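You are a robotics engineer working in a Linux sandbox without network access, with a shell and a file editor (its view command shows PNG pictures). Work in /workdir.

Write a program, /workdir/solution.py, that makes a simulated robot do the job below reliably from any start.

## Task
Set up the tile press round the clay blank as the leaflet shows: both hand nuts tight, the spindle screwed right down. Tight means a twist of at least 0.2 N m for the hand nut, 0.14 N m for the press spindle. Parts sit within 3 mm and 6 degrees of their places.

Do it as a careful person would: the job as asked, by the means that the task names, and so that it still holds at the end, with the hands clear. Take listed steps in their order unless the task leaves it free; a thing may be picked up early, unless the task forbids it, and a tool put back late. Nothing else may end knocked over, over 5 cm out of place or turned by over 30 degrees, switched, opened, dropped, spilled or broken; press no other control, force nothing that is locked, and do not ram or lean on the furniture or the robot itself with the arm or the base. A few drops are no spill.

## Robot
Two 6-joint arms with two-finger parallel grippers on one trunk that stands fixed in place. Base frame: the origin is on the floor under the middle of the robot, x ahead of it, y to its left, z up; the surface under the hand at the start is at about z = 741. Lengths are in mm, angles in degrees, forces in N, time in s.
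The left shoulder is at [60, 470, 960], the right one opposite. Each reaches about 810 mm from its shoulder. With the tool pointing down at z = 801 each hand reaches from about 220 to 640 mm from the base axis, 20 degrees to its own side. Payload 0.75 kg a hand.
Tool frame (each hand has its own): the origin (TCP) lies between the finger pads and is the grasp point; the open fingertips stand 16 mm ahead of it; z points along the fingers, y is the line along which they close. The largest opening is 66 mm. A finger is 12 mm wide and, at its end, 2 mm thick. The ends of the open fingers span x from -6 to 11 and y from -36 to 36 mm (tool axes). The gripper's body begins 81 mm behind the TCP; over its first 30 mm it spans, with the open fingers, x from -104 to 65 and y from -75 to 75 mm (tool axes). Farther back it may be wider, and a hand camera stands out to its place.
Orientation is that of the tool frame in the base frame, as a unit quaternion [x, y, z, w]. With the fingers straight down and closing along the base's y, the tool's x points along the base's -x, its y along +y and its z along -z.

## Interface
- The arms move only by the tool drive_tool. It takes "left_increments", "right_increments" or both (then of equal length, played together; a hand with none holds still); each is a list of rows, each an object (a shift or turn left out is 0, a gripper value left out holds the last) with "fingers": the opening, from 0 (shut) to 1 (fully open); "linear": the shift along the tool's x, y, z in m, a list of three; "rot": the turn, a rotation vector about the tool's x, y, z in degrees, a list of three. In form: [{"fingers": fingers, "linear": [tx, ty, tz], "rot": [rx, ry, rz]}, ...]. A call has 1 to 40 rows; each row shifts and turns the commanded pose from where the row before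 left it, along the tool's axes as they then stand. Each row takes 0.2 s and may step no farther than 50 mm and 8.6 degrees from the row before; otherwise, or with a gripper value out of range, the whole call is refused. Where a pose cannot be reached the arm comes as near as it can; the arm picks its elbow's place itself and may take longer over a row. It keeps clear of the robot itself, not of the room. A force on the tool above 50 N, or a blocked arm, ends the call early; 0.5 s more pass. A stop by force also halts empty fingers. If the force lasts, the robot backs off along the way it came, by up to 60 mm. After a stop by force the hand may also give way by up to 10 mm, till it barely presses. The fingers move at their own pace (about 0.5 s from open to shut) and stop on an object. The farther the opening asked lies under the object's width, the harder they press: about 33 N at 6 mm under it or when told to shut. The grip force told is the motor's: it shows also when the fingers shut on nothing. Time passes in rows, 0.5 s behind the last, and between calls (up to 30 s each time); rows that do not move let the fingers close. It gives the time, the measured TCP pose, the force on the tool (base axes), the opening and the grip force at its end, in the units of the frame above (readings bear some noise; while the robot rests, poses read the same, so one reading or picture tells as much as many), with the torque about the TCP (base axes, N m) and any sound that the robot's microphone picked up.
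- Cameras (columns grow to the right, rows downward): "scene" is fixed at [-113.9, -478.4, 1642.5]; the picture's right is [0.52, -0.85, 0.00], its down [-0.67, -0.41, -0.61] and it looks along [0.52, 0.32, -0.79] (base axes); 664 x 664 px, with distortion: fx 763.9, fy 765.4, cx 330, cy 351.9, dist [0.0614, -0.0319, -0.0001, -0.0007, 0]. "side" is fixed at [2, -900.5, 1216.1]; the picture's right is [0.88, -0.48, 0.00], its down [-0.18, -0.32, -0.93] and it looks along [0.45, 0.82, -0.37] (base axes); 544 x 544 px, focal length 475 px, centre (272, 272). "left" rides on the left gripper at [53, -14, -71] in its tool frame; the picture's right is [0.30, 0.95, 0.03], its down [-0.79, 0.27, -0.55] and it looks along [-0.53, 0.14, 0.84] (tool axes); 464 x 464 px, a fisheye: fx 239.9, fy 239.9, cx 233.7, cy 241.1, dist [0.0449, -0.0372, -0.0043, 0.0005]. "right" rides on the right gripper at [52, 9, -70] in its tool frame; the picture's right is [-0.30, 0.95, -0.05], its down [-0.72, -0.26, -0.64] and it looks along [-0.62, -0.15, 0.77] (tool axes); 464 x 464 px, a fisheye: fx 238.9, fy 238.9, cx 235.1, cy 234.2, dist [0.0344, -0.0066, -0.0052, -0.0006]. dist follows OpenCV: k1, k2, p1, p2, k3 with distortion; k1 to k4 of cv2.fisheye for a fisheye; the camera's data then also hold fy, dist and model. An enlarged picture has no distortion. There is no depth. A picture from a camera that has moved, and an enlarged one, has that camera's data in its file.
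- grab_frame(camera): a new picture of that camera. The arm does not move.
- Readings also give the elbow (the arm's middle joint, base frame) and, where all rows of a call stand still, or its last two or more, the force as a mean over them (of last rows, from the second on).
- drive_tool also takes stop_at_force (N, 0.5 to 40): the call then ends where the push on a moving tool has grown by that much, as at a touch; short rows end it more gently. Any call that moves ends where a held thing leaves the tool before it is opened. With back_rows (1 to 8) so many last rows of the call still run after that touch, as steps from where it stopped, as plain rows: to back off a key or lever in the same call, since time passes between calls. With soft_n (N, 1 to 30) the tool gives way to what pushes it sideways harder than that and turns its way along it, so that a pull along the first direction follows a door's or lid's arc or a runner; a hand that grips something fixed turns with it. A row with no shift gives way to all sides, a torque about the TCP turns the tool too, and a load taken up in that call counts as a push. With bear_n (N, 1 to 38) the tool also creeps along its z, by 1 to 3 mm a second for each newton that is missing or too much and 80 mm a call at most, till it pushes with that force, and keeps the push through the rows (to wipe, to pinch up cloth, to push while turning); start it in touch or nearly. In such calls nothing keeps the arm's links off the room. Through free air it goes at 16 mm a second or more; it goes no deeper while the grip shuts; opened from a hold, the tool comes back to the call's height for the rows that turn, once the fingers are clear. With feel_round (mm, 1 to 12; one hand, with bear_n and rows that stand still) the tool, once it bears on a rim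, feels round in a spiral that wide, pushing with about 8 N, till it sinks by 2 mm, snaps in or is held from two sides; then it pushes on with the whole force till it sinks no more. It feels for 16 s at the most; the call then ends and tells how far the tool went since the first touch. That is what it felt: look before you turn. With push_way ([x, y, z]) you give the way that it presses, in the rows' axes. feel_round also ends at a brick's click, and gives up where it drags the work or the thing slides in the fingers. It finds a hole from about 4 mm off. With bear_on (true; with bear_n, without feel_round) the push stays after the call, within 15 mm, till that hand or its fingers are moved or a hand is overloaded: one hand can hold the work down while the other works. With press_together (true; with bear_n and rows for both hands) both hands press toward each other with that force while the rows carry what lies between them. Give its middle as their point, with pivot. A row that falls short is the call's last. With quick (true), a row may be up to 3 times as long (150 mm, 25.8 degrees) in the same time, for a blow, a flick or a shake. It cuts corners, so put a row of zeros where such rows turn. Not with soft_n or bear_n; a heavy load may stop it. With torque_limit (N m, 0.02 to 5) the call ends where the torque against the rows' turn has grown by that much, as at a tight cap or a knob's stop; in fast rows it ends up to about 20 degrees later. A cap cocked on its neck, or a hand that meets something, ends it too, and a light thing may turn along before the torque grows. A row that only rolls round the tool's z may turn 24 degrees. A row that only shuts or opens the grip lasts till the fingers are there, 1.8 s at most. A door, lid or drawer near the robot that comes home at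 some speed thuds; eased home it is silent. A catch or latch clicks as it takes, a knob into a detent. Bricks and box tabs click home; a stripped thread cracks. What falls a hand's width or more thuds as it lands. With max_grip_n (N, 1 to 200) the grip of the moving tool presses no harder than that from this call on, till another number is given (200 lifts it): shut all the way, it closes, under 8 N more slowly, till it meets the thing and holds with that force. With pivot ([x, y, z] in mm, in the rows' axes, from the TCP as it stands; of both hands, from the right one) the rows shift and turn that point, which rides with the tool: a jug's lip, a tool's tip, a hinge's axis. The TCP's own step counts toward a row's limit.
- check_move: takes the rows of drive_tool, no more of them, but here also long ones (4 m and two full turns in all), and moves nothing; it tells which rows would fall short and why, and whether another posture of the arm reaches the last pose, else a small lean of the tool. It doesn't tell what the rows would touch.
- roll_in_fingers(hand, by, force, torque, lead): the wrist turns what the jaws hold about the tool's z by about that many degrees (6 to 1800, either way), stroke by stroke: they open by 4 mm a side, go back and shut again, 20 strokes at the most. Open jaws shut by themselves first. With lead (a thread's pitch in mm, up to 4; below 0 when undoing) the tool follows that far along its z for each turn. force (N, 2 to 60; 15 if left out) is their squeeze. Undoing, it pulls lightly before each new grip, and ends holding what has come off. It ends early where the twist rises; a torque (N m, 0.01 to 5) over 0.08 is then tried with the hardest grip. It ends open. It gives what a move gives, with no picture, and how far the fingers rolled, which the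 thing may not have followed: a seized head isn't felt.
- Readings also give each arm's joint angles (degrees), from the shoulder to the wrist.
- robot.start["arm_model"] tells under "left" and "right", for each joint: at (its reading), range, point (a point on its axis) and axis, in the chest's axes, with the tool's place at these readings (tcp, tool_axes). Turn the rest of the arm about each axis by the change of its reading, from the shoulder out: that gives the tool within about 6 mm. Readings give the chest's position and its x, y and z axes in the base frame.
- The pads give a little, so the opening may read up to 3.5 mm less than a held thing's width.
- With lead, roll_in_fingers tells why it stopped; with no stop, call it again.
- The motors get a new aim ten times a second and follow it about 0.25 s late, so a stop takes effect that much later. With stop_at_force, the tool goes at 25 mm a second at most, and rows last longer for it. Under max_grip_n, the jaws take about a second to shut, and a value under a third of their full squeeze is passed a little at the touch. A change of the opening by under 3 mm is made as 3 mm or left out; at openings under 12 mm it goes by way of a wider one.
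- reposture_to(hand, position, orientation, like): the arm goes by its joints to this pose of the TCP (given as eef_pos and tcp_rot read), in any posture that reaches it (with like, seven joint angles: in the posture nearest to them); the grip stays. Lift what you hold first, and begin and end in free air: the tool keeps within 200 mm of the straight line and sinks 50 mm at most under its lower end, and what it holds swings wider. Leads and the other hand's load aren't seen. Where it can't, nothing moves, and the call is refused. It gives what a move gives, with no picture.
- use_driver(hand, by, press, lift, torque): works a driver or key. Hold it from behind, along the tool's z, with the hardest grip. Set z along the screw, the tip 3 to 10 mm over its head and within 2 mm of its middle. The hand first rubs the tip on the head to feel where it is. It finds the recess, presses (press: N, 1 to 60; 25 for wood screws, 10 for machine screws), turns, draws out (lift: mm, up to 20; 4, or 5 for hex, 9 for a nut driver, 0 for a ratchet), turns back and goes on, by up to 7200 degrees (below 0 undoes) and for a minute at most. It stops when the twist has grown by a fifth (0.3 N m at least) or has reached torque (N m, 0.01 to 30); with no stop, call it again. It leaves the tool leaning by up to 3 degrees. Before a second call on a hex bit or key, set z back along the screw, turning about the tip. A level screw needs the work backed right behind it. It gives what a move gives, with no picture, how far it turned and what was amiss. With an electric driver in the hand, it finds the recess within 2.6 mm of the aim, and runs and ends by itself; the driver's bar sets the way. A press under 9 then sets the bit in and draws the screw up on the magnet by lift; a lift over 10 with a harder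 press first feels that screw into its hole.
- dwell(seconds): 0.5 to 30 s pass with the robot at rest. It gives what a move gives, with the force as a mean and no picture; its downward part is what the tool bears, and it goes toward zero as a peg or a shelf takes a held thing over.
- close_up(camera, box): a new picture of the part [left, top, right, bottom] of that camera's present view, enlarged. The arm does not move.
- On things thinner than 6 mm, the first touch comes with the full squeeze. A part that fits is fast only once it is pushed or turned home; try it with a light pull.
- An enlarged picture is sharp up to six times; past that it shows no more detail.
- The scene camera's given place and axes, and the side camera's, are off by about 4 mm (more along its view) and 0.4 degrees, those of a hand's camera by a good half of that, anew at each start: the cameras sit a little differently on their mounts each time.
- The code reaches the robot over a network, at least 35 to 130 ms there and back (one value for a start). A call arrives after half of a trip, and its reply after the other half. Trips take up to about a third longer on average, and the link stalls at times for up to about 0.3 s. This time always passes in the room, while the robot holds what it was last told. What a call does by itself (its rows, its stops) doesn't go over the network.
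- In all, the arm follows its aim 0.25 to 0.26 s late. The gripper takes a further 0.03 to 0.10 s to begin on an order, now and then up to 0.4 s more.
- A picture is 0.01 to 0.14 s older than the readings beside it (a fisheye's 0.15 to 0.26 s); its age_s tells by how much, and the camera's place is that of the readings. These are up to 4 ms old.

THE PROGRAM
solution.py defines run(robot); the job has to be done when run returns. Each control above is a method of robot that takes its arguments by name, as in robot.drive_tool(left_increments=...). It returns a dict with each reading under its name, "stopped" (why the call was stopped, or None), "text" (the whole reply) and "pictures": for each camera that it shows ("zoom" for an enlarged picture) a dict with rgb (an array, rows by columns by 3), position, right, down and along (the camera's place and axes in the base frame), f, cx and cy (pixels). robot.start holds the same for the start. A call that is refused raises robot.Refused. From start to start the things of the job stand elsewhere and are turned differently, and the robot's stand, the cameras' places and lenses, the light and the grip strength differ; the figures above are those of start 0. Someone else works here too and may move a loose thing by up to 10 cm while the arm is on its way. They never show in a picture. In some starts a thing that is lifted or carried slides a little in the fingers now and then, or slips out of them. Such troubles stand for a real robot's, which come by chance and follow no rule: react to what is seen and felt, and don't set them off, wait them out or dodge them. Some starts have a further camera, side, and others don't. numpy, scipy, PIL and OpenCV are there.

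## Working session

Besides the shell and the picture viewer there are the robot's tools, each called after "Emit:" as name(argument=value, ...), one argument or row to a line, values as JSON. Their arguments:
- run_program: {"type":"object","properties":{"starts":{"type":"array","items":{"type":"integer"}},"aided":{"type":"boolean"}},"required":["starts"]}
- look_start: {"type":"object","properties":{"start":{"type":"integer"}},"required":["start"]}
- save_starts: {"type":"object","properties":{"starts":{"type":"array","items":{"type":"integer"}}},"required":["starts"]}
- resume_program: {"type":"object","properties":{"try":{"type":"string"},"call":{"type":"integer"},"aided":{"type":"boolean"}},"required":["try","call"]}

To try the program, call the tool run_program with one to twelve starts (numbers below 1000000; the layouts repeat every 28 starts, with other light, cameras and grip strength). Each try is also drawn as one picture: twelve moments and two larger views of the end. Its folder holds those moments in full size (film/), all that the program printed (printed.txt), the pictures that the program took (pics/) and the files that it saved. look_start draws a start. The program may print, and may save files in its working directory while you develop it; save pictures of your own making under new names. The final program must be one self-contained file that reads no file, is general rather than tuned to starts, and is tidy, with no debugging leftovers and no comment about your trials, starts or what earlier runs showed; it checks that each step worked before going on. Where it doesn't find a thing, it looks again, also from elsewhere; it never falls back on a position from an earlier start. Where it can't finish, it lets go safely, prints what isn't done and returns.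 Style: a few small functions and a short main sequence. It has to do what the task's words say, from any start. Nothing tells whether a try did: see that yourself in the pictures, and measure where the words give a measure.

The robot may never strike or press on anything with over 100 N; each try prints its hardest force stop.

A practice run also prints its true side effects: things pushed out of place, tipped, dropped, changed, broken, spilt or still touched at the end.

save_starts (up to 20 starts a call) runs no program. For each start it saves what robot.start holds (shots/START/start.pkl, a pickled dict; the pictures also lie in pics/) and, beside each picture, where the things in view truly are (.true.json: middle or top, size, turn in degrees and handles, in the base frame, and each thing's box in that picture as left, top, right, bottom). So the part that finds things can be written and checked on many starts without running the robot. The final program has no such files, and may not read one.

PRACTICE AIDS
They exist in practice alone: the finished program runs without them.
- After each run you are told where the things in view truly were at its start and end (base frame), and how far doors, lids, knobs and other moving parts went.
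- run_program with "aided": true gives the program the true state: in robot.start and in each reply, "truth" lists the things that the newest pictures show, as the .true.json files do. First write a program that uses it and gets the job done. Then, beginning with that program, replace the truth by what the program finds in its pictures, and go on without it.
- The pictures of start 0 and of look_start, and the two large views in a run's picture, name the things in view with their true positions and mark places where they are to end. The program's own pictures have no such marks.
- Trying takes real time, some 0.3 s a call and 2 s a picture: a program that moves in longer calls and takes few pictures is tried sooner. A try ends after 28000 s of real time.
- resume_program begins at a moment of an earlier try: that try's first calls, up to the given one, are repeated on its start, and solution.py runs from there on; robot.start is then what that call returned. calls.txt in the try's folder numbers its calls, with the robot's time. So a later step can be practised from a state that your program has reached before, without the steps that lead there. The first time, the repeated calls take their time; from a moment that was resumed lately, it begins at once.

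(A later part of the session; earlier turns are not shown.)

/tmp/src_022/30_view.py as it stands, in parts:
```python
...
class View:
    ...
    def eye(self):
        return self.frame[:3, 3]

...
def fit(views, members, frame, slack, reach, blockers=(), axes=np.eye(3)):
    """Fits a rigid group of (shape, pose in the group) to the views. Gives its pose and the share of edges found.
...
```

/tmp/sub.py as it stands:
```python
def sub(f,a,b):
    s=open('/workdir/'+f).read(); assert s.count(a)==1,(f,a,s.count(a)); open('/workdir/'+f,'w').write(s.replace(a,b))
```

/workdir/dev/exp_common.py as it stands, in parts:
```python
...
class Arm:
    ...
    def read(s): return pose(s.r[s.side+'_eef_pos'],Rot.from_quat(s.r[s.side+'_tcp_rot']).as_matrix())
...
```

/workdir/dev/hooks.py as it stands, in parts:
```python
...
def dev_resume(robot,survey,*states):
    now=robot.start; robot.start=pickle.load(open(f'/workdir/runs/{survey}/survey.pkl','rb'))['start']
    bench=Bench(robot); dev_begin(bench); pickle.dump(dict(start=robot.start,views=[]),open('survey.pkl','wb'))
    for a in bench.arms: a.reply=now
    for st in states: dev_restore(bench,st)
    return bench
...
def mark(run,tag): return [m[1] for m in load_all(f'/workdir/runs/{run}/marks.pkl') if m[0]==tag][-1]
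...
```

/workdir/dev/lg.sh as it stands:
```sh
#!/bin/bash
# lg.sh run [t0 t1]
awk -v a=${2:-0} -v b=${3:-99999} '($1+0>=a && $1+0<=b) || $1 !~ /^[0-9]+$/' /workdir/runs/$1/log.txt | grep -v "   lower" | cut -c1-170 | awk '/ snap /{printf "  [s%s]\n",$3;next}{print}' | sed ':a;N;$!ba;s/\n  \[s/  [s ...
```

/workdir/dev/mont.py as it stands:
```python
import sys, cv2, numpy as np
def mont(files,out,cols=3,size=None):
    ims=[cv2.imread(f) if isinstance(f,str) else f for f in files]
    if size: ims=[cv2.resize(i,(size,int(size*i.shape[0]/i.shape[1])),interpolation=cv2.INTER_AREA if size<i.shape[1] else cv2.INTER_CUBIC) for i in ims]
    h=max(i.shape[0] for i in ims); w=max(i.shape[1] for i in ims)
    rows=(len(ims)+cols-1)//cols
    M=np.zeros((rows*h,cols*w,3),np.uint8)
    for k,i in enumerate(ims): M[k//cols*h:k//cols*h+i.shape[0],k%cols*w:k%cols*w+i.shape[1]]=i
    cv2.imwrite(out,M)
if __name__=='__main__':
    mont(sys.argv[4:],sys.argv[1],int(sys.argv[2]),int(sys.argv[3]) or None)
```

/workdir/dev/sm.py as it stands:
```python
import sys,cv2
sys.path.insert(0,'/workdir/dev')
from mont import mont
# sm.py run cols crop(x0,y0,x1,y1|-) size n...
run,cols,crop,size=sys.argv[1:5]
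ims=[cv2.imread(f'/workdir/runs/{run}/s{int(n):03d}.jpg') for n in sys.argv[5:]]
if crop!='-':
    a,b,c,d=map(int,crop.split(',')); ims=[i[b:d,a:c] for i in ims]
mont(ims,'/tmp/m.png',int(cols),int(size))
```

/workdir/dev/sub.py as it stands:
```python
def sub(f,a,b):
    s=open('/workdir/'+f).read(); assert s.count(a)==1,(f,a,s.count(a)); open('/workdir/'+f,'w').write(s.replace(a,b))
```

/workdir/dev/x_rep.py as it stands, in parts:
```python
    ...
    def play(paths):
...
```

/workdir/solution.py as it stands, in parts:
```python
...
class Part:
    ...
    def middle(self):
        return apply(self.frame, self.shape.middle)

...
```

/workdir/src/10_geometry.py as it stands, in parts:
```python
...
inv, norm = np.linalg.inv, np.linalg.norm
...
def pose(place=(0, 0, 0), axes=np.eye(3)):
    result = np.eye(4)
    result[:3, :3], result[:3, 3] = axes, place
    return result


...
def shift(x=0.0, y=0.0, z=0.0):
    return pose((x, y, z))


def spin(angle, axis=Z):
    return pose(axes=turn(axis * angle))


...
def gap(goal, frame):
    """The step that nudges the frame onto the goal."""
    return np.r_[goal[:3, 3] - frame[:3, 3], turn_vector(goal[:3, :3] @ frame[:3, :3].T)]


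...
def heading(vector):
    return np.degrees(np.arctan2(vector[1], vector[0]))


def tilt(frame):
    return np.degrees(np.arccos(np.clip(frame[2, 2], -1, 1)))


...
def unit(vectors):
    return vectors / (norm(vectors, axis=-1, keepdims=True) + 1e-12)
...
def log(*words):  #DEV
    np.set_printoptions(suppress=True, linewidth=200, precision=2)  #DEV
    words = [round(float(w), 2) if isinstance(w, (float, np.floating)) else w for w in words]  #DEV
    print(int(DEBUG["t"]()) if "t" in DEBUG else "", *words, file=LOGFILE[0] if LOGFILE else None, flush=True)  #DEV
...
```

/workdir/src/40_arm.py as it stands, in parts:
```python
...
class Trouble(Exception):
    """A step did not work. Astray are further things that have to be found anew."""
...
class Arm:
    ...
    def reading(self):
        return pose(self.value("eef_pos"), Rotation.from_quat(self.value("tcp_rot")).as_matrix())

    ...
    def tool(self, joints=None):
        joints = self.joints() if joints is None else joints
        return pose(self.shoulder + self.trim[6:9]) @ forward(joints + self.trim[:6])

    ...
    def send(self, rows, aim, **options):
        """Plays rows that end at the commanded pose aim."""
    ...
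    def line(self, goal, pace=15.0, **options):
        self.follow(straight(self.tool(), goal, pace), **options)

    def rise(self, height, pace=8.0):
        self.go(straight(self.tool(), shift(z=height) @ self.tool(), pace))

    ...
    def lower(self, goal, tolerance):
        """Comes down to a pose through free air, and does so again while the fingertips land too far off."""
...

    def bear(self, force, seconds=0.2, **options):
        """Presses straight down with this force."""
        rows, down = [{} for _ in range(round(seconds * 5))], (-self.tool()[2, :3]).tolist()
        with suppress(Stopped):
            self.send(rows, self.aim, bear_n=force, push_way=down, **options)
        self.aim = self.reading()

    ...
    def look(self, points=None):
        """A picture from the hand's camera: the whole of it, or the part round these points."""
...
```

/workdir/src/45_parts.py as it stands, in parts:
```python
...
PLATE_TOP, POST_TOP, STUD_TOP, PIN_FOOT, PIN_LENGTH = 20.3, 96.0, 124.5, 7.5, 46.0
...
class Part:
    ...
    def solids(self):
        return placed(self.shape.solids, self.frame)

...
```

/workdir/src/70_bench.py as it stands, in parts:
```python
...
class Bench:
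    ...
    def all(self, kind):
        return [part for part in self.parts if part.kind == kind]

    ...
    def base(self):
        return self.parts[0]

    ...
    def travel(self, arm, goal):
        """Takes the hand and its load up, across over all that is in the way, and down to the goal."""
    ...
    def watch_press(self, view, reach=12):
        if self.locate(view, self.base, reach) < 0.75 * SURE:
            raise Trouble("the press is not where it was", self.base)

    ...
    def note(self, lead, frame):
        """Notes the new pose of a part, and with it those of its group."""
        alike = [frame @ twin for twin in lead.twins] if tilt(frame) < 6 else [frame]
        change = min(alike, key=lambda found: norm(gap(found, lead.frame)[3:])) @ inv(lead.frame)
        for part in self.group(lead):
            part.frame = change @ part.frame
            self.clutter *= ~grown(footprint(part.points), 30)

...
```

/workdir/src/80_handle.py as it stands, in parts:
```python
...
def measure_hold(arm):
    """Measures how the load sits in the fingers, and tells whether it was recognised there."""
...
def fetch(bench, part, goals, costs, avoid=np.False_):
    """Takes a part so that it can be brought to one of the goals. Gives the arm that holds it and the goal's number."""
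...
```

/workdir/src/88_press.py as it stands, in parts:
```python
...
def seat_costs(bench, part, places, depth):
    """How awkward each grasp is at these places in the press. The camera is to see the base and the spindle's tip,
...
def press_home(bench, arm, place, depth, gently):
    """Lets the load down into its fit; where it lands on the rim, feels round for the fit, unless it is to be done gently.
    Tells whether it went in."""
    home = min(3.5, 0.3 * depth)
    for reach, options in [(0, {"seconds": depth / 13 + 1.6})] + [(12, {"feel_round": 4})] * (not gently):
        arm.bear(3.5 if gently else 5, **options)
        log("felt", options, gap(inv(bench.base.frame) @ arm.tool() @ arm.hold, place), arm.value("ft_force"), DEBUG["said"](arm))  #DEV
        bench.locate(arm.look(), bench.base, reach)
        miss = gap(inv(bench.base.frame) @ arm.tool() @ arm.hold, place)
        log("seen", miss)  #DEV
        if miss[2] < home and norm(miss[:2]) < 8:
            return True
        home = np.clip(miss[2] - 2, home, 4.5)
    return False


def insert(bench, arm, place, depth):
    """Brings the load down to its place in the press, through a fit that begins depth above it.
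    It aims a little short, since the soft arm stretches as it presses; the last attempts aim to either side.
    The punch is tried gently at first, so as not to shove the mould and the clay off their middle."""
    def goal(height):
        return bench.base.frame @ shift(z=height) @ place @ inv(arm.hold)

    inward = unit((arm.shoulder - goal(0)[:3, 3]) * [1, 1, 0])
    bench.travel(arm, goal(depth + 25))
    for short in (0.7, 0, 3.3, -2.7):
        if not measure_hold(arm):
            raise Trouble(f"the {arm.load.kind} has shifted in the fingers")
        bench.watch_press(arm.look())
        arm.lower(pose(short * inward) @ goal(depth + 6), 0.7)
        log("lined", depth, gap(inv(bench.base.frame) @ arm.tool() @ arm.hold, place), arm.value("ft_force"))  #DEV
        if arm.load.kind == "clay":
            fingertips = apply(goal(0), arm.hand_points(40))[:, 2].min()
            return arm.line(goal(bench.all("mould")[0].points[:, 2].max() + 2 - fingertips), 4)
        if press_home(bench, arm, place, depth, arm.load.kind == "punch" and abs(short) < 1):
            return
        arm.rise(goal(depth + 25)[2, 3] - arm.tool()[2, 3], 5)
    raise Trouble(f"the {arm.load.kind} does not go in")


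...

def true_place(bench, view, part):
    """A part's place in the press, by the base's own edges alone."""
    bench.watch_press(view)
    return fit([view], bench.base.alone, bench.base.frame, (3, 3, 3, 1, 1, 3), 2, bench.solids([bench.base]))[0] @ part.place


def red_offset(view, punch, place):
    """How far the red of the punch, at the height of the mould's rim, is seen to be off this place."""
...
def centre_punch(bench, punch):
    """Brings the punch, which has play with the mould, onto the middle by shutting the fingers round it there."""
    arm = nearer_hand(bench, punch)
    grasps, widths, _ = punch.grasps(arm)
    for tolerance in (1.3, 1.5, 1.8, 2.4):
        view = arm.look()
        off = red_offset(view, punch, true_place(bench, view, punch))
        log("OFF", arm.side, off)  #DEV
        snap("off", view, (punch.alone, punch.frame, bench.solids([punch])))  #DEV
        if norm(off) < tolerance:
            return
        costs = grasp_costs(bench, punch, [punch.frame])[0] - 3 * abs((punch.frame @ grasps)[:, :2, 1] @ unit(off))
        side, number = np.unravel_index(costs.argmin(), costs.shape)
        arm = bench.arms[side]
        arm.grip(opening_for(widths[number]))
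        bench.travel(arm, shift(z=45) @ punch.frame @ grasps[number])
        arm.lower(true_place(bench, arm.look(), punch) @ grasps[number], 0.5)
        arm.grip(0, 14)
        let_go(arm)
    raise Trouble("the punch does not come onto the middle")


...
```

```bash
cd /workdir && python - <<'E'
exec(open('dev/sub.py').read())
sub('src/40_arm.py','''    def bear(self, force, seconds=0.2, **options):
        """Presses straight down with this force."""
        rows, down = [{} for _ in range(round(seconds * 5))], (-self.tool()[2, :3]).tolist()
        with suppress(Stopped):
            self.send(rows, self.aim, bear_n=force, push_way=down, **options)
''','''    def bear(self, force, seconds=0.2, sway=0.0, **options):
        """Presses straight down with this force, while it sways about the upright by so many degrees either way."""
        down, angles = -self.tool()[2, :3], sway * np.sin(np.linspace(0, 2 * np.pi, round(seconds * 5) + 1))
        rows = [{"rot": (step * down).tolist()} for step in np.diff(angles)]
        with suppress(Stopped):
            self.send(rows, self.aim, bear_n=force, push_way=down.tolist(), **options)
''')
sub('src/88_press.py','''    Tells whether it went in."""
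    home = min(3.5, 0.3 * depth)
    for reach, options in [(0, {"seconds": depth / 13 + 1.6})] + [(12, {"feel_round": 4})] * (not gently):
''','''    The crossbar is also swayed, for one end may be on its stud before the other. Tells whether the load went in."""
    home, sway = min(3.5, 0.3 * depth), [(12, {"seconds": 7, "sway": 2.5})] * (arm.load.kind == "crossbar")
    for reach, options in [(0, {"seconds": depth / 13 + 1.6})] + [*sway, (12, {"feel_round": 4}), *sway] * (not gently):
''')
sub('src/88_press.py','''def insert(bench, arm, place, depth):''','''def true_base(bench, view):
    """The base's pose by its own edges alone, for the parts in the press have play."""
    bench.watch_press(view)
    return fit([view], bench.base.alone, bench.base.frame, (3, 3, 3, 1, 1, 3), 2,
               bench.solids([bench.base]))[0]


def sight(bench, arm, above):
    """Comes to this pose above the press and measures the load against it. The crossbar is held aside for that, since
    it would hide the base."""
    long = arm.load.kind == "crossbar"
    bench.travel(arm, above @ shift(y=45 * arm.sign * long))
    if not measure_hold(arm):
        raise Trouble(f"the {arm.load.kind} has shifted in the fingers")
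    if long:
        bench.note(bench.base, true_base(bench, arm.look()))
    else:
        bench.watch_press(arm.look())


def insert(bench, arm, place, depth):''')
sub('src/88_press.py','''    bench.travel(arm, goal(depth + 25))
    for short in (0.7, 0, 3.3, -2.7):
        if not measure_hold(arm):
            raise Trouble(f"the {arm.load.kind} has shifted in the fingers")
        bench.watch_press(arm.look())
''','''    for short in (0.7, 0, 3.3, -2.7):
        sight(bench, arm, goal(depth + 25))
''')
sub('src/88_press.py','''def true_place(bench, view, part):
    """A part's place in the press, by the base's own edges alone."""
    bench.watch_press(view)
    return fit([view], bench.base.alone, bench.base.frame, (3, 3, 3, 1, 1, 3), 2, bench.solids([bench.base]))[0] @ part.place


''','')
sub('src/88_press.py','true_place(bench, view, punch))','true_base(bench, view) @ punch.place)')
sub('src/88_press.py','true_place(bench, arm.look(), punch) @','true_base(bench, arm.look()) @ punch.place @')
sub('src/88_press.py',''' 2,
               bench.solids([bench.base]))[0]''',''' 2, bench.solids([bench.base]))[0]''')
E
cat > dev/x_bar.py <<'E'

RES={'049_start192':602.3,'048_start182':471.4,'044_start156':0}
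def run(robot):
    name=min(RES,key=lambda n:abs(robot.start['t']-mark(n,'step 6 crossbar')['t']))
    bench=dev_resume(robot,name,mark(name,'step 6 crossbar'))
    for a in bench.arms: a.aim=a.reading()
    for p in bench.all('pin'): p.nests['taken from']=p.frame
    part=bench.all('crossbar')[0]; s=bench.scale
    places=pose(s*Z*POST_TOP)@np.array(part.twins); depth=s*(STUD_TOP-POST_TOP)
    try:
        arm,g=fetch(bench,part,bench.base.frame@places,seat_costs(bench,part,places,depth)); place=places[g]
        goal=lambda h,e=np.eye(4): bench.base.frame@e@shift(z=h)@place@inv(arm.hold)
        inward = unit((arm.shoulder - goal(0)[:3, 3]) * [1, 1, 0])
        for dx,dy,yaw in OFFS:
            log('TRIAL',dx,dy,yaw)
            sight(bench,arm,goal(depth+25)); log('BASE',bench.base.frame[:3,3],heading(bench.base.frame[:3,0]),tilt(bench.base.frame))
            arm.lower(pose(0.7*inward)@goal(depth+6,shift(dx,dy)@spin(yaw)),0.7)
            log("lined", depth, gap(inv(bench.base.frame) @ arm.tool() @ arm.hold, place))
            ok=press_home(bench,arm,place,depth,False); log('RESULT',ok); print(dx,dy,yaw,ok)
            measure_hold(arm); arm.line(goal(depth+3),1.5); arm.rise(22,5)
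    except Exception: log(traceback.format_exc()); print(traceback.format_exc()[-400:])
OFFS=[(0,0,0),(0,0,0),(0,1.5,1.15),(0,1.5,-1.15),(0,-1.5,1.15),(0,-1.5,-1.15),(0,2.5,0),(0,0,2),(2.5,0,0),(0,0,0),(2,1.5,1.2),(-2,-1.5,1.2)]
E
dev/build.sh dev/hooks.py dev/x_bar.py; awk '$2>466 && $2<480' runs/048_start182/calls.txt;  dev/lg.sh 044_start156 | grep "MARK step [6]"
```

```text
295 467.2 s drive_tool
296 468.2 s drive_tool
297 470.0 s drive_tool
298 471.0 s dwell
299 471.1 s grab_frame
300 472.6 s drive_tool
301 479.2 s drive_tool
757 MARK step 6 crossbar
```

Emit:
resume_program(
  try="049_start192",
  call=375,
)

```text
start 192: the program ran to its end; ended at 964 s after 194 calls; force stops 0; side effects: press head is still touched; picture: runs/050_start192/film.png
truly, at the start (base frame, mm): press base middle [457.0, -77.0, 800.0], turned -85.0 degrees; guide pin middle [424.0, 122.0, 766.0], turned -99.0 degrees; guide pin middle [418.0, 83.0, 766.0], turned -99.0 degrees; flower die middle [600.0, -130.0, 745.0], turned -151.0 degrees; tile mould middle [621.0, 159.0, 748.0], turned -1.0 degrees; clay blank middle [347.0, -384.0, 744.0], turned 135.0 degrees; square punch middle [426.0, -260.0, 752.0], turned -169.0 degrees; press crossbar middle [321.0, -98.0, 748.0], turned -111.0 degrees; hand nut middle [258.0, -371.0, 747.0], turned 175.0 degrees; hand nut middle [426.0, 224.0, 747.0], turned 103.0 degrees; press spindle middle [613.0, -359.0, 754.0], turned 85.0 degrees; spindle holder middle [515.0, -338.0, 758.0], turned -70.0 degrees; pin holder middle [421.0, 103.0, 748.0], turned -99.0 degrees; leaflet middle [788.0, -139.0, 870.0], turned -89.0 degrees
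truly, at the end (base frame, mm): press base middle [315.0, -49.0, 800.0], turned -97.0 degrees; guide pin middle [319.0, -12.0, 769.0], turned -94.0 degrees; guide pin middle [311.0, -85.0, 769.0], turned -63.0 degrees; flower die middle [316.0, -48.0, 767.0], turned 83.0 degrees; tile mould middle [316.0, -49.0, 779.0], turned -97.0 degrees; clay blank middle [316.0, -49.0, 778.0], turned 174.0 degrees; square punch middle [316.0, -49.0, 797.0], turned -96.0 degrees; press crossbar middle [314.0, -53.0, 877.0], turned -96.0 degrees; hand nut middle [258.0, -371.0, 747.0], turned 175.0 degrees; hand nut middle [426.0, 224.0, 747.0], turned 103.0 degrees; press spindle middle [613.0, -359.0, 754.0], turned 85.0 degrees; pin holder middle [420.0, 104.0, 748.0], turned -100.0 degrees; folded orange t-shirt middle [451.0, 419.0, 768.0]; folded orange t-shirt middle [445.0, 413.0, 748.0]; spindle holder middle [515.0, -338.0, 758.0], turned -70.0 degrees
0 0 0 True
0 0 0 True
0 1.5 1.15 True
0 1.5 -1.15 True
0 -1.5 1.15 True
0 -1.5 -1.15 True
0 2.5 0 True
0 0 2 True
2.5 0 0 True
0 0 0 True
2 1.5 1.2 True
-2 -1.5 1.2 True
```

```bash
cd /workdir && cat > dev/bar.sh <<'E'
grep -E " (TRIAL|BASE|lined|seen|hold|TROUBLE) " /workdir/runs/$1/log.txt | sed -E 's/hold crossbar [0-9.]+ \[[^]]*\]/hold/' | tr -s ' ' | cut -d' ' -f2- | tr '\n' ' ' | sed 's/TRIAL/\nTRIAL/g' | sed -E 's/hold [0-9.]+ \[ ?[-0-9.]+ [-0-9.]+ [-0-9.]+ [-0-9.]+ ([-0-9.]+) [^]]*\]/tilt \1/g'; echo
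E
bash dev/bar.sh 050_start192; python dev/sm.py 050_start192 2 - 464 5 6
```

```text
TRIAL 0 0 0 tilt 0.07 BASE [312.59 -49.63 737.73] 83.34 0.36 lined 27.94 [-0.11 0.06 35.07 -0.11 -0.19 -0.16] seen [ 0. -0.12 -0.39 0.01 -0.46 -0.17] tilt -0.25 
TRIAL 0 0 0 tilt -0.16 BASE [312.35 -49.85 737.39] 83.29 0.46 lined 27.94 [ 0.1 0.51 34.21 0.1 -0.01 0.2 ] seen [-0.03 -0.56 0.07 0.36 -0.37 -0.3 ] tilt -0.39 
TRIAL 0 1.5 1.15 tilt -0.08 BASE [312.06 -49.78 736.54] 83.27 0.45 lined 27.94 [-0.47 1.61 34.79 -0.16 -0.27 1.15] seen [ 1. 1.06 27.76 -0.08 -0.8 1.48] seen [ 0.01 1.6 27.45 0.08 -0.45 1.82] seen [-1.62 1.64 20.42 0.11 -0.64 1.44] seen [ 0.91 -0.62 0.1 -0.3 -1.22 1.43] tilt 0.27 
TRIAL 0 1.5 -1.15 tilt 0.19 BASE [312.33 -49.76 737.22] 83.29 0.34 lined 27.94 [ 0.14 1.46 34.57 0.01 -0.18 -1.29] seen [ 0.3 1.39 25.19 -0.04 -0.52 -1.35] seen [ 0.58 0.7 0.54 -0.04 -0.5 -0.49] tilt 0.11 
TRIAL 0 -1.5 1.15 tilt 0.05 BASE [312.08 -49.97 737.21] 83.34 0.49 lined 27.94 [-0.34 -1.19 33.94 -0.05 -0.16 0.97] seen [ 0.57 -1.33 0. 0.59 -0.21 0.33] tilt -0.3 
TRIAL 0 -1.5 -1.15 tilt -0.14 BASE [312.26 -49.5 737.49] 83.3 0.45 lined 27.94 [-0.79 -1.92 34. -0.24 -0.04 -1.18] seen [ 0.66 -1.37 -0.07 0.18 -0.43 -0.67] tilt -0.27 
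TRIAL 0 2.5 0 tilt -0.18 BASE [312.16 -49.95 737.32] 83.36 0.49 lined 27.94 [-0.31 2.32 34.2 -0.07 -0.01 0.03] seen [ 1.05 1.8 27.04 0.16 -0.55 0.53] seen [-1.59 0.68 0.25 0.24 -0.3 0.05] tilt -0.27 
TRIAL 0 0 2 tilt -0.22 BASE [312.23 -49.89 736.96] 83.3 0.38 lined 27.94 [-1.07 0.68 34.18 -0.01 -0.26 1.92] seen [ 0.77 0.82 27.12 0.07 -0.79 2.03] seen [-0.64 -0.05 0.31 0.2 -0.33 0.81] tilt -0.23 
TRIAL 2.5 0 0 tilt -0.09 BASE [312.34 -49.95 737.61] 83.36 0.34 lined 27.94 [ 1.92 0.2 34.43 0.08 0.03 0.18] seen [ 0.5 -0.76 25.53 0.18 0.12 0.36] seen [ 0.59 -0.02 0.08 0.19 0.23 0.5 ] tilt -0.3 
TRIAL 0 0 0 tilt -0.32 BASE [312.33 -49.63 737.87] 83.35 0.34 lined 27.94 [-0.2 0.64 34.99 0.02 -0.26 0.02] seen [-0.29 0.55 -0.1 0.1 -0.39 0.17] tilt -0.21 
TRIAL 2 1.5 1.2 tilt 0.1 BASE [312.09 -49.67 737.7 ] 83.32 0.5 lined 27.94 [ 1.1 1.45 33.98 0.05 -0.15 1.41] seen [ 1.93 1.23 26.76 0.31 -0.36 1.44] seen [ 0.17 -0.3 24.46 0.19 -0.27 0.66] seen [ 0.41 0.84 -0.13 -0.3 0.73 -0. ] tilt -0.53 
TRIAL -2 -1.5 1.2 tilt -0.46 BASE [312.39 -49.6 737.85] 83.38 0.41 lined 27.94 [-2.28 -0.9 34.36 -0. 0.05 1.13] seen [-0.73 -1.27 -0.53 0.43 -0.52 0.46] tilt -0.09 
```

View /tmp/m.png

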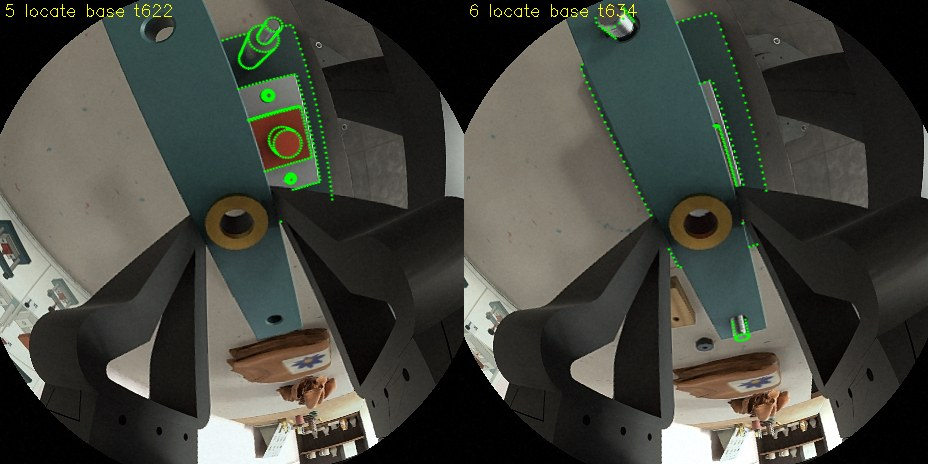

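Emit:
resume_program(
  try="048_start182",
  call=299,
)

```text
start 182: the program ran to its end; ended at 878 s after 225 calls; force stops 0; side effects: press head is still touched; picture: runs/051_start182/film.png
truly, at the start (base frame, mm): press base middle [404.0, -15.0, 799.0], turned -99.0 degrees; guide pin middle [291.0, 74.0, 765.0], turned 19.0 degrees; guide pin middle [271.0, 39.0, 765.0], turned 174.0 degrees; flower die middle [491.0, 148.0, 744.0], turned 132.0 degrees; tile mould middle [552.0, 53.0, 747.0], turned 27.0 degrees; clay blank middle [324.0, 270.0, 743.0], turned -73.0 degrees; square punch middle [417.0, -202.0, 751.0], turned 165.0 degrees; press crossbar middle [259.0, -121.0, 747.0], turned -98.0 degrees; hand nut middle [350.0, -268.0, 745.0], turned 84.0 degrees; hand nut middle [216.0, -330.0, 745.0], turned -144.0 degrees; press spindle middle [512.0, -267.0, 753.0], turned 167.0 degrees; pin holder middle [281.0, 57.0, 747.0], turned -120.0 degrees; spindle holder middle [444.0, -320.0, 757.0], turned -121.0 degrees; leaflet middle [768.0, -3.0, 874.0], turned -98.0 degrees
truly, at the end (base frame, mm): press base middle [377.0, 42.0, 799.0], turned -83.0 degrees; guide pin middle [373.0, 80.0, 768.0], turned -73.0 degrees; guide pin middle [382.0, 5.0, 768.0], turned -49.0 degrees; flower die middle [378.0, 43.0, 766.0], turned 96.0 degrees; tile mould middle [378.0, 43.0, 778.0], turned 96.0 degrees; clay blank middle [378.0, 43.0, 777.0], turned 7.0 degrees; square punch middle [378.0, 42.0, 797.0], turned 96.0 degrees; press crossbar middle [374.0, 38.0, 878.0], turned 97.0 degrees; hand nut middle [350.0, -268.0, 745.0], turned 84.0 degrees; hand nut middle [216.0, -330.0, 745.0], turned -144.0 degrees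; press spindle middle [512.0, -267.0, 753.0], turned 167.0 degrees; pin holder middle [280.0, 57.0, 747.0], turned -121.0 degrees; folded orange t-shirt middle [483.0, 498.0, 767.0]; spindle holder middle [444.0, -320.0, 757.0], turned -121.0 degrees; folded orange t-shirt middle [481.0, 490.0, 747.0]; leaflet middle [768.0, -3.0, 874.0], turned -98.0 degrees
0 0 0 True
0 0 0 True
0 1.5 1.15 True
0 1.5 -1.15 True
0 -1.5 1.15 True
0 -1.5 -1.15 True
0 2.5 0 True
0 0 2 True
2.5 0 0 True
0 0 0 True
2 1.5 1.2 True
-2 -1.5 1.2 True
```

```bash
cd /workdir && bash dev/bar.sh 051_start182 | sed -E 's/BASE \[[^]]*\]//; s/lined [0-9.]+ //'; awk '$2>755 && $2<759' runs/044_start156/calls.txt
```

```text
TRIAL 0 0 0 tilt -0.19  95.63 0.13 [-0.19 1.15 34.03 0.2 0.02 -0.2 ] seen [ 0.65 -0.21 0.64 -0.11 -0.45 -0.04] tilt -0.34 
TRIAL 0 0 0 tilt -0.03  95.77 0.27 [-0.79 -0.25 35.08 -0.01 -0.13 -0.24] seen [ 0.17 -0.94 0.83 -0.52 -0.74 -0.14] tilt -0.53 
TRIAL 0 1.5 1.15 tilt -0.75  95.71 0.07 [-0.38 2.38 35. 0.4 -0.12 1.31] seen [-0.06 0.59 27.1 -0.3 -0.55 0.74] seen [ 0.45 0.2 0.72 -0.01 -0.66 0.58] tilt -0.48 
TRIAL 0 1.5 -1.15 tilt -0.  95.8 0.1 [-0.16 1.29 34.53 0.13 0.05 -1.33] seen [ 0.66 0.06 6.59 -0.4 0.1 -0.92] seen [ 0.53 -0.84 0.34 -0.01 -0.42 -0.26] tilt -0.22 
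TRIAL 0 -1.5 1.15 tilt 0.06  95.72 0.02 [-0.74 -1.06 36.54 -0.11 -0.09 1.16] seen [ 0.83 -1.55 22.29 -0.56 -0.64 0.78] seen [ 0.93 0.27 0.35 0.73 -0.33 1.05] tilt -0.26 
TRIAL 0 -1.5 -1.15 tilt 0.15  95.55 0.1 [-0.56 -1.16 35.26 0.04 -0.03 -1.1 ] seen [ 1.24 -0.93 27.76 -0.25 -0.42 -2.53] seen [ 1.65 -1.24 0.13 -0.37 0.11 -0.32] tilt -0.07 
TRIAL 0 2.5 0 tilt 0.3  95.76 0.32 [ 0.05 1.86 34.05 -0.35 0.08 0.03] seen [ 0.73 0.35 0.36 -0.79 -0.89 -0.3 ] tilt -0.76 
TRIAL 0 0 2 tilt -1.28  95.96 0.02 [-0.34 0.75 33.16 0.04 -0.16 2.32] seen [-0.83 -0.62 27.27 -0.2 -0.61 1.54] seen [ 0.12 0.4 0.66 0.74 -0.43 1.08] tilt -0.22 
TRIAL 2.5 0 0 tilt -0.1  95.59 0.27 [ 2.1 0.47 35.13 0.08 -0.06 0.1 ] seen [ 4.1 -0.06 28.22 -0.46 -0.89 -0.64] seen [ 5.9 -0.24 28.29 -0.66 -1.21 -0.51] seen [-1.17 -0.93 0. -0.43 -0.38 -1.12] tilt -0.23 
TRIAL 0 0 0 tilt 0.07  96.09 0.19 [ 0.01 0.75 34.25 -0.1 0.09 0.28] seen [ 0.25 0.45 0.35 -0.44 -0.5 0.23] tilt -0.27 
TRIAL 2 1.5 1.2 tilt -0.06  96.05 0.12 [ 0.84 1.71 34.06 -0.05 0. 1.24] seen [ 0.35 0.08 27.15 -0.26 -0.5 0.53] seen [ 0.46 0.28 0.4 0.21 -0.27 1.06] tilt -0.08 
TRIAL -2 -1.5 1.2 tilt 0.1  96.07 0.04 [-2.23 -1.56 35.03 -0.09 0.02 1.19] seen [ 0.67 -1.02 19.79 -0.42 -0.35 0.78] seen [ 0.73 0.07 0.44 1.13 -0.71 0.68] tilt -0.46 
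434 755.9 s drive_tool
435 757.0 s dwell
436 757.1 s grab_frame
```

```bash
cd /workdir && python - <<'E'
exec(open('dev/sub.py').read())
sub('src/88_press.py','''            return
        arm.rise(goal(depth + 25)''','''            return
        if arm.load.kind == "crossbar" and measure_hold(arm):
            arm.line(goal(depth + 3), 1.5)
        arm.rise(goal(depth + 25)''')
sub('src/88_press.py','''so as not to shove the mould and the clay off their middle."""''','''so as not to shove the mould and the clay off their middle.
    A crossbar that has not gone in is levelled as it is drawn off, or it would wedge."""''')
E
dev/final.sh && cp solution.py old/final_052.py && dev/build.sh dev/hooks.py
```

```text
1914 lines; longest 132
leftovers []
unused set()
undefined set()
long calibrate_arms 26
unused in visible {'eye', 'blockers'}
```

Emit:
run_program(
  starts=[195,196,197,198,199,201,202,203,204],
)

```text
start 195: the program ran to its end; ended at 1226 s after 722 calls; force stops 0; side effects: press spindle on the floor; picture: runs/052_start195/film.png
truly, at the start (base frame, mm): press base middle [485.0, 206.0, 809.0], turned 67.0 degrees; guide pin middle [324.0, 217.0, 776.0], turned -112.0 degrees; guide pin middle [339.0, 182.0, 776.0], turned -175.0 degrees; flower die middle [581.0, 447.0, 755.0], turned -57.0 degrees; tile mould middle [618.0, 213.0, 758.0], turned -119.0 degrees; clay blank middle [439.0, 379.0, 754.0], turned 167.0 degrees; square punch middle [612.0, 77.0, 762.0], turned -36.0 degrees; press crossbar middle [407.0, -12.0, 758.0], turned -89.0 degrees; hand nut middle [310.0, -55.0, 756.0], turned -7.0 degrees; hand nut middle [444.0, -142.0, 756.0], turned -85.0 degrees; press spindle middle [542.0, -175.0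, 764.0], turned -29.0 degrees; pin holder middle [332.0, 200.0, 758.0], turned -67.0 degrees; spindle holder middle [554.0, -98.0, 782.0], turned -145.0 degrees
truly, at the end (base frame, mm): press base middle [484.0, 206.0, 809.0], turned 67.0 degrees; guide pin middle [499.0, 240.0, 779.0], turned -125.0 degrees; guide pin middle [470.0, 172.0, 779.0], turned -12.0 degrees; flower die middle [485.0, 205.0, 776.0], turned -113.0 degrees; tile mould middle [485.0, 206.0, 788.0], turned -113.0 degrees; clay blank middle [485.0, 206.0, 788.0], turned 157.0 degrees; square punch middle [484.0, 207.0, 807.0], turned -23.0 degrees; press crossbar middle [485.0, 206.0, 851.0], turned -113.0 degrees; hand nut middle [513.0, 273.0, 865.0], turned -44.0 degrees; hand nut middle [456.0, 140.0, 865.0], turned -136.0 degrees; press spindle middle [347.0, 37.0, 24.0], turned -92.0 degrees; folded orange t-shirt middle [443.0, 731.0, 778.0]; folded orange t-shirt middle [443.0, 723.0, 758.0]; pin holder middle [331.0, 200.0, 758.0], turned -67.0 degrees
Trying again, as the left arm was stopped: stopped in row 4 (left hand): the held thing left the tool; the commanded pose is now the measured one.
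Trying again, as no hand could bring the spindle to its place.
Trying again, as the spindle is not where it was.
Given up, as the spindle is not to be found lying so that it can be used. Not done: spindle.

start 196: the program ran to its end; ended at 1441 s after 843 calls; force stops 0; side effects: none; picture: runs/052_start196/film.png
truly, at the start (base frame, mm): press base middle [530.0, -102.0, 799.0], turned 172.0 degrees; guide pin middle [388.0, -100.0, 767.0], turned -105.0 degrees; guide pin middle [362.0, -126.0, 767.0], turned 76.0 degrees; flower die middle [413.0, 75.0, 747.0], turned 64.0 degrees; tile mould middle [474.0, 247.0, 750.0], turned 147.0 degrees; clay blank middle [409.0, -344.0, 746.0], turned 69.0 degrees; square punch middle [566.0, -225.0, 754.0], turned -171.0 degrees; press crossbar middle [409.0, -240.0, 750.0], turned -163.0 degrees; hand nut middle [277.0, -315.0, 748.0], turned 38.0 degrees; hand nut middle [303.0, 222.0, 748.0], turned 13.0 degrees; press spindle middle [654.0, -399.0, 756.0], turned 180.0 degrees; pin holder middle [375.0, -113.0, 750.0], turned -134.0 degrees; spindle holder middle [516.0, -387.0, 760.0], turned -62.0 degrees
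truly, at the end (base frame, mm): press base middle [406.0, -244.0, 799.0], turned -174.0 degrees; guide pin middle [370.0, -247.0, 770.0], turned -54.0 degrees; guide pin middle [441.0, -240.0, 770.0], turned -85.0 degrees; flower die middle [406.0, -244.0, 767.0], turned -174.0 degrees; tile mould middle [406.0, -244.0, 779.0], turned -174.0 degrees; clay blank middle [405.0, -243.0, 779.0], turned -174.0 degrees; square punch middle [406.0, -244.0, 797.0], turned 6.0 degrees; press crossbar middle [406.0, -243.0, 841.0], turned -174.0 degrees; hand nut middle [336.0, -251.0, 854.0], turned -177.0 degrees; hand nut middle [475.0, -237.0, 854.0], turned -91.0 degrees; press spindle middle [406.0, -243.0, 848.0], turned 83.0 degrees; folded orange t-shirt middle [407.0, 430.0, 770.0]; folded orange t-shirt middle [403.0, 422.0, 750.0]; spindle holder middle [516.0, -387.0, 760.0], turned -62.0 degrees
Trying again, as something has been moved where the mould is to go.
The press is set up.

start 197: the program ran to its end; ended at 997 s after 600 calls; force stops 0; side effects: none; picture: runs/052_start197/film.png
truly, at the start (base frame, mm): press base middle [492.0, 138.0, 806.0], turned -41.0 degrees; guide pin middle [290.0, 263.0, 773.0], turned 55.0 degrees; guide pin middle [298.0, 226.0, 773.0], turned -46.0 degrees; flower die middle [365.0, 464.0, 753.0], turned -167.0 degrees; tile mould middle [476.0, 347.0, 756.0], turned -17.0 degrees; clay blank middle [360.0, 368.0, 752.0], turned -114.0 degrees; square punch middle [503.0, -29.0, 760.0], turned 32.0 degrees; press crossbar middle [321.0, 99.0, 756.0], turned -77.0 degrees; hand nut middle [336.0, -95.0, 754.0], turned -5.0 degrees; hand nut middle [354.0, -140.0, 754.0], turned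 -66.0 degrees; press spindle middle [418.0, -137.0, 762.0], turned -172.0 degrees; pin holder middle [294.0, 245.0, 756.0], turned -78.0 degrees; spindle holder middle [551.0, -127.0, 766.0], turned -71.0 degrees; leaflet middle [780.0, 88.0, 887.0], turned -72.0 degrees
truly, at the end (base frame, mm): press base middle [421.0, 236.0, 806.0], turned -52.0 degrees; guide pin middle [398.0, 265.0, 776.0], turned -63.0 degrees; guide pin middle [442.0, 209.0, 776.0], turned 4.0 degrees; flower die middle [420.0, 237.0, 774.0], turned 128.0 degrees; tile mould middle [419.0, 237.0, 785.0], turned -52.0 degrees; clay blank middle [419.0, 238.0, 785.0], turned 128.0 degrees; square punch middle [419.0, 237.0, 803.0], turned -52.0 degrees; press crossbar middle [420.0, 237.0, 847.0], turned -52.0 degrees; hand nut middle [377.0, 292.0, 861.0], turned 105.0 degrees; hand nut middle [464.0, 181.0, 861.0], turned 14.0 degrees; press spindle middle [420.0, 237.0, 855.0], turned -171.0 degrees; folded orange t-shirt middle [413.0, 669.0, 777.0]; folded orange t-shirt middle [405.0, 667.0, 757.0]; pin holder middle [294.0, 246.0, 756.0], turned -78.0 degrees
Trying again, as the left arm cannot reach [335. -90. 802.].
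Trying again, as the left arm cannot reach [334. -89. 794.].
The press is set up.

start 198: the program ran to its end; ended at 919 s after 591 calls; force stops 0; side effects: none; picture: runs/052_start198/film.png
truly, at the start (base frame, mm): press base middle [516.0, 187.0, 809.0], turned -8.0 degrees; guide pin middle [341.0, 418.0, 775.0], turned -4.0 degrees; guide pin middle [359.0, 383.0, 775.0], turned 127.0 degrees; flower die middle [640.0, 383.0, 754.0], turned 45.0 degrees; tile mould middle [484.0, 373.0, 757.0], turned 30.0 degrees; clay blank middle [412.0, 478.0, 753.0], turned 66.0 degrees; square punch middle [429.0, -41.0, 761.0], turned 175.0 degrees; press crossbar middle [351.0, 140.0, 757.0], turned 101.0 degrees; hand nut middle [413.0, 23.0, 755.0], turned -125.0 degrees; hand nut middle [320.0, -68.0, 755.0], turned 172.0 degrees; press spindle middle [550.0, 26.0, 763.0], turned 159.0 degrees; pin holder middle [350.0, 401.0, 757.0], turned -62.0 degrees; spindle holder middle [542.0, -77.0, 767.0], turned -122.0 degrees; folded orange t-shirt middle [519.0, 708.0, 777.0]; folded orange t-shirt middle [519.0, 699.0, 757.0]
truly, at the end (base frame, mm): press base middle [407.0, 237.0, 809.0], turned -16.0 degrees; guide pin middle [371.0, 247.0, 778.0], turned -47.0 degrees; guide pin middle [443.0, 226.0, 778.0], turned -124.0 degrees; flower die middle [408.0, 236.0, 775.0], turned 164.0 degrees; tile mould middle [408.0, 236.0, 788.0], turned 164.0 degrees; clay blank middle [407.0, 236.0, 787.0], turned -16.0 degrees; square punch middle [408.0, 237.0, 806.0], turned -106.0 degrees; press crossbar middle [407.0, 237.0, 852.0], turned 164.0 degrees; hand nut middle [336.0, 257.0, 866.0], turned 93.0 degrees; hand nut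 middle [478.0, 216.0, 866.0], turned 34.0 degrees; press spindle middle [407.0, 237.0, 860.0], turned 18.0 degrees; pin holder middle [348.0, 401.0, 757.0], turned -62.0 degrees; folded orange t-shirt middle [519.0, 708.0, 777.0]; folded orange t-shirt middle [519.0, 699.0, 757.0]
Trying again, as the punch has been moved.
The press is set up.

start 199: the program ran to its end; ended at 1199 s after 752 calls; force stops 0; side effects: none; picture: runs/052_start199/film.png
truly, at the start (base frame, mm): press base middle [555.0, -120.0, 795.0], turned -96.0 degrees; guide pin middle [291.0, 84.0, 762.0], turned -90.0 degrees; guide pin middle [291.0, 46.0, 762.0], turned -90.0 degrees; flower die middle [529.0, 296.0, 742.0], turned 129.0 degrees; tile mould middle [525.0, 63.0, 745.0], turned 100.0 degrees; clay blank middle [443.0, 156.0, 741.0], turned 9.0 degrees; square punch middle [375.0, -147.0, 749.0], turned -99.0 degrees; press crossbar middle [345.0, -21.0, 744.0], turned 169.0 degrees; hand nut middle [373.0, -309.0, 743.0], turned -158.0 degrees; hand nut middle [292.0, -273.0, 743.0], turned 108.0 degrees; press spindle middle [455.0, -321.0, 751.0], turned -102.0 degrees; pin holder middle [291.0, 65.0, 745.0], turned -90.0 degrees; spindle holder middle [538.0, -291.0, 754.0], turned -134.0 degrees; leaflet middle [760.0, 68.0, 878.0], turned -84.0 degrees
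truly, at the end (base frame, mm): press base middle [371.0, -162.0, 795.0], turned -150.0 degrees; guide pin middle [340.0, -181.0, 765.0], turned -3.0 degrees; guide pin middle [403.0, -144.0, 765.0], turned -117.0 degrees; flower die middle [372.0, -162.0, 763.0], turned -150.0 degrees; tile mould middle [372.0, -162.0, 774.0], turned -150.0 degrees; clay blank middle [372.0, -163.0, 774.0], turned 120.0 degrees; square punch middle [373.0, -162.0, 793.0], turned 120.0 degrees; press crossbar middle [373.0, -163.0, 837.0], turned 30.0 degrees; hand nut middle [433.0, -127.0, 851.0], turned 94.0 degrees; hand nut middle [310.0, -198.0, 851.0], turned -171.0 degrees; press spindle middle [373.0, -163.0, 844.0], turned 111.0 degrees; folded orange t-shirt middle [436.0, 509.0, 765.0]; folded orange t-shirt middle [428.0, 507.0, 745.0]
The press is set up.

start 201: the program ran to its end; ended at 1258 s after 724 calls; force stops 0; side effects: none; picture: runs/052_start201/film.png
truly, at the start (base frame, mm): press base middle [496.0, 100.0, 791.0], turned -155.0 degrees; guide pin middle [280.0, 278.0, 758.0], turned -81.0 degrees; guide pin middle [286.0, 240.0, 758.0], turned -81.0 degrees; flower die middle [551.0, 247.0, 737.0], turned -70.0 degrees; tile mould middle [411.0, 235.0, 740.0], turned 159.0 degrees; clay blank middle [364.0, 333.0, 736.0], turned -90.0 degrees; square punch middle [354.0, -100.0, 744.0], turned -172.0 degrees; press crossbar middle [314.0, 89.0, 740.0], turned 81.0 degrees; hand nut middle [408.0, -55.0, 738.0], turned -67.0 degrees; hand nut middle [423.0, -130.0, 738.0], turned 50.0 degrees; press spindle middle [582.0, -66.0, 746.0], turned -76.0 degrees; pin holder middle [283.0, 259.0, 740.0], turned -81.0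 degrees; spindle holder middle [518.0, -111.0, 764.0], turned -43.0 degrees; leaflet middle [754.0, 188.0, 866.0], turned -87.0 degrees
truly, at the end (base frame, mm): press base middle [484.0, 141.0, 791.0], turned -129.0 degrees; guide pin middle [507.0, 170.0, 761.0], turned -108.0 degrees; guide pin middle [461.0, 112.0, 761.0], turned 85.0 degrees; flower die middle [483.0, 141.0, 758.0], turned 51.0 degrees; tile mould middle [484.0, 140.0, 770.0], turned 52.0 degrees; clay blank middle [484.0, 141.0, 770.0], turned -128.0 degrees; square punch middle [485.0, 141.0, 789.0], turned 142.0 degrees; press crossbar middle [485.0, 142.0, 833.0], turned 52.0 degrees; hand nut middle [529.0, 198.0, 847.0], turned -58.0 degrees; hand nut middle [439.0, 85.0, 847.0], turned 165.0 degrees; press spindle middle [485.0, 142.0, 841.0], turned -134.0 degrees; folded orange t-shirt middle [400.0, 717.0, 760.0]; pin holder middle [283.0, 259.0, 740.0], turned -81.0 degrees; folded orange t-shirt middle [400.0, 708.0, 740.0]
Trying again, as the spindle does not go in.
The press is set up.

start 202: the program ran to its end; ended at 535 s after 290 calls; force stops 0; side effects: none; picture: runs/052_start202/film.png
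truly, at the start (base frame, mm): press base middle [480.0, 51.0, 795.0], turned 174.0 degrees; guide pin middle [365.0, 255.0, 763.0], turned -101.0 degrees; guide pin middle [346.0, 223.0, 763.0], turned -111.0 degrees; flower die middle [540.0, 273.0, 743.0], turned 146.0 degrees; tile mould middle [437.0, 382.0, 746.0], turned -21.0 degrees; clay blank middle [301.0, 467.0, 742.0], turned -167.0 degrees; square punch middle [647.0, -111.0, 750.0], turned 41.0 degrees; press crossbar middle [293.0, 50.0, 746.0], turned -81.0 degrees; hand nut middle [320.0, -90.0, 745.0], turned 102.0 degrees; hand nut middle [228.0, -179.0, 745.0], turned -40.0 degrees; press spindle middle [415.0, -164.0, 752.0], turned 54.0 degrees; spindle holder middle [484.0, -169.0, 756.0], turned -141.0 degrees; pin holder middle [355.0, 239.0, 746.0], turned -120.0 degrees
truly, at the end (base frame, mm): press base middle [425.0, 123.0, 795.0], turned -132.0 degrees; guide pin middle [450.0, 148.0, 766.0], turned 127.0 degrees; guide pin middle [403.0, 96.0, 766.0], turned -63.0 degrees; flower die middle [426.0, 122.0, 764.0], turned 48.0 degrees; tile mould middle [427.0, 122.0, 775.0], turned -132.0 degrees; clay blank middle [426.0, 122.0, 775.0], turned 47.0 degrees; square punch middle [647.0, -111.0, 750.0], turned 41.0 degrees; press crossbar middle [293.0, 50.0, 746.0], turned -81.0 degrees; hand nut middle [320.0, -90.0, 745.0], turned 102.0 degrees; hand nut middle [228.0, -179.0, 745.0], turned -40.0 degrees; press spindle middle [415.0, -164.0, 752.0], turned 54.0 degrees; folded orange t-shirt middle [435.0, 674.0, 767.0]; folded orange t-shirt middle [427.0, 671.0, 747.0]; pin holder middle [353.0, 239.0, 746.0], turned -120.0 degrees
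Trying again, as no hand could bring the punch to its place.
Given up, as the punch is not to be found lying so that it can be used. Not done: punch, crossbar, nut, nut, spindle.

start 203: the program ran to its end; ended at 1427 s after 841 calls; force stops 0; side effects: none; picture: runs/052_start203/film.png
truly, at the start (base frame, mm): press base middle [480.0, 14.0, 793.0], turned -88.0 degrees; guide pin middle [332.0, 142.0, 759.0], turned -80.0 degrees; guide pin middle [340.0, 103.0, 759.0], turned 2.0 degrees; flower die middle [604.0, 34.0, 738.0], turned 134.0 degrees; tile mould middle [481.0, 163.0, 741.0], turned -6.0 degrees; clay blank middle [387.0, 270.0, 737.0], turned 135.0 degrees; square punch middle [613.0, -77.0, 745.0], turned 92.0 degrees; press crossbar middle [352.0, -126.0, 741.0], turned 62.0 degrees; hand nut middle [452.0, -195.0, 739.0], turned 93.0 degrees; hand nut middle [333.0, -268.0, 739.0], turned 142.0 degrees; press spindle middle [483.0, -280.0, 747.0], turned -129.0 degrees; pin holder middle [336.0, 123.0, 741.0], turned -79.0 degrees; spindle holder middle [553.0, -256.0, 751.0], turned -57.0 degrees
truly, at the end (base frame, mm): press base middle [488.0, 279.0, 793.0], turned -89.0 degrees; guide pin middle [487.0, 315.0, 762.0], turned 165.0 degrees; guide pin middle [489.0, 241.0, 762.0], turned 80.0 degrees; flower die middle [487.0, 278.0, 759.0], turned -89.0 degrees; tile mould middle [488.0, 278.0, 772.0], turned 91.0 degrees; clay blank middle [489.0, 278.0, 771.0], turned -179.0 degrees; square punch middle [488.0, 278.0, 790.0], turned 1.0 degrees; press crossbar middle [488.0, 278.0, 835.0], turned 91.0 degrees; hand nut middle [486.0, 352.0, 850.0], turned -125.0 degrees; hand nut middle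 [489.0, 205.0, 850.0], turned 99.0 degrees; press spindle middle [488.0, 278.0, 843.0], turned 154.0 degrees; folded orange t-shirt middle [435.0, 523.0, 761.0]; folded orange t-shirt middle [437.0, 515.0, 741.0]; pin holder middle [290.0, 225.0, 741.0], turned -55.0 degrees
Trying again, as the left arm was stopped: stopped in row 7 (left hand): the held thing left the tool; the commanded pose is now the measured one.
Trying again, as the left arm was stopped: stopped in row 11 (left hand): the held thing left the tool; the commanded pose is now the measured one.
Trying again, as something has been moved where the nut is to go.
The press is set up.

start 204: the program ran to its end; ended at 1220 s after 743 calls; force stops 0; side effects: none; picture: runs/052_start204/film.png
truly, at the start (base frame, mm): press base middle [580.0, 16.0, 795.0], turned -57.0 degrees; guide pin middle [324.0, 185.0, 764.0], turned -97.0 degrees; guide pin middle [348.0, 157.0, 764.0], turned 91.0 degrees; flower die middle [560.0, 212.0, 744.0], turned -56.0 degrees; tile mould middle [577.0, 312.0, 747.0], turned 169.0 degrees; clay blank middle [338.0, -171.0, 743.0], turned 106.0 degrees; square punch middle [413.0, -99.0, 751.0], turned -124.0 degrees; press crossbar middle [385.0, 25.0, 746.0], turned -165.0 degrees; hand nut middle [439.0, 218.0, 745.0], turned -29.0 degrees; hand nut middle [396.0, -182.0, 745.0], turned 16.0 degrees; press spindle middle [474.0, -223.0, 752.0], turned 74.0 degrees; pin holder middle [336.0, 171.0, 747.0], turned -50.0 degrees; spindle holder middle [582.0, -215.0, 756.0], turned -96.0 degrees
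truly, at the end (base frame, mm): press base middle [411.0, 237.0, 795.0], turned -53.0 degrees; guide pin middle [390.0, 265.0, 766.0], turned 170.0 degrees; guide pin middle [432.0, 208.0, 766.0], turned -34.0 degrees; flower die middle [412.0, 236.0, 764.0], turned 126.0 degrees; tile mould middle [412.0, 236.0, 776.0], turned 127.0 degrees; clay blank middle [412.0, 236.0, 775.0], turned 130.0 degrees; square punch middle [412.0, 236.0, 793.0], turned 126.0 degrees; press crossbar middle [411.0, 236.0, 836.0], turned -53.0 degrees; hand nut middle [453.0, 181.0, 849.0], turned -85.0 degrees; hand nut middle [370.0, 292.0, 849.0], turned 45.0 degrees; press spindle middle [411.0, 236.0, 843.0], turned 130.0 degrees; folded orange t-shirt middle [421.0, 601.0, 767.0]; folded orange t-shirt middle [424.0, 593.0, 747.0]
The press is set up.
```

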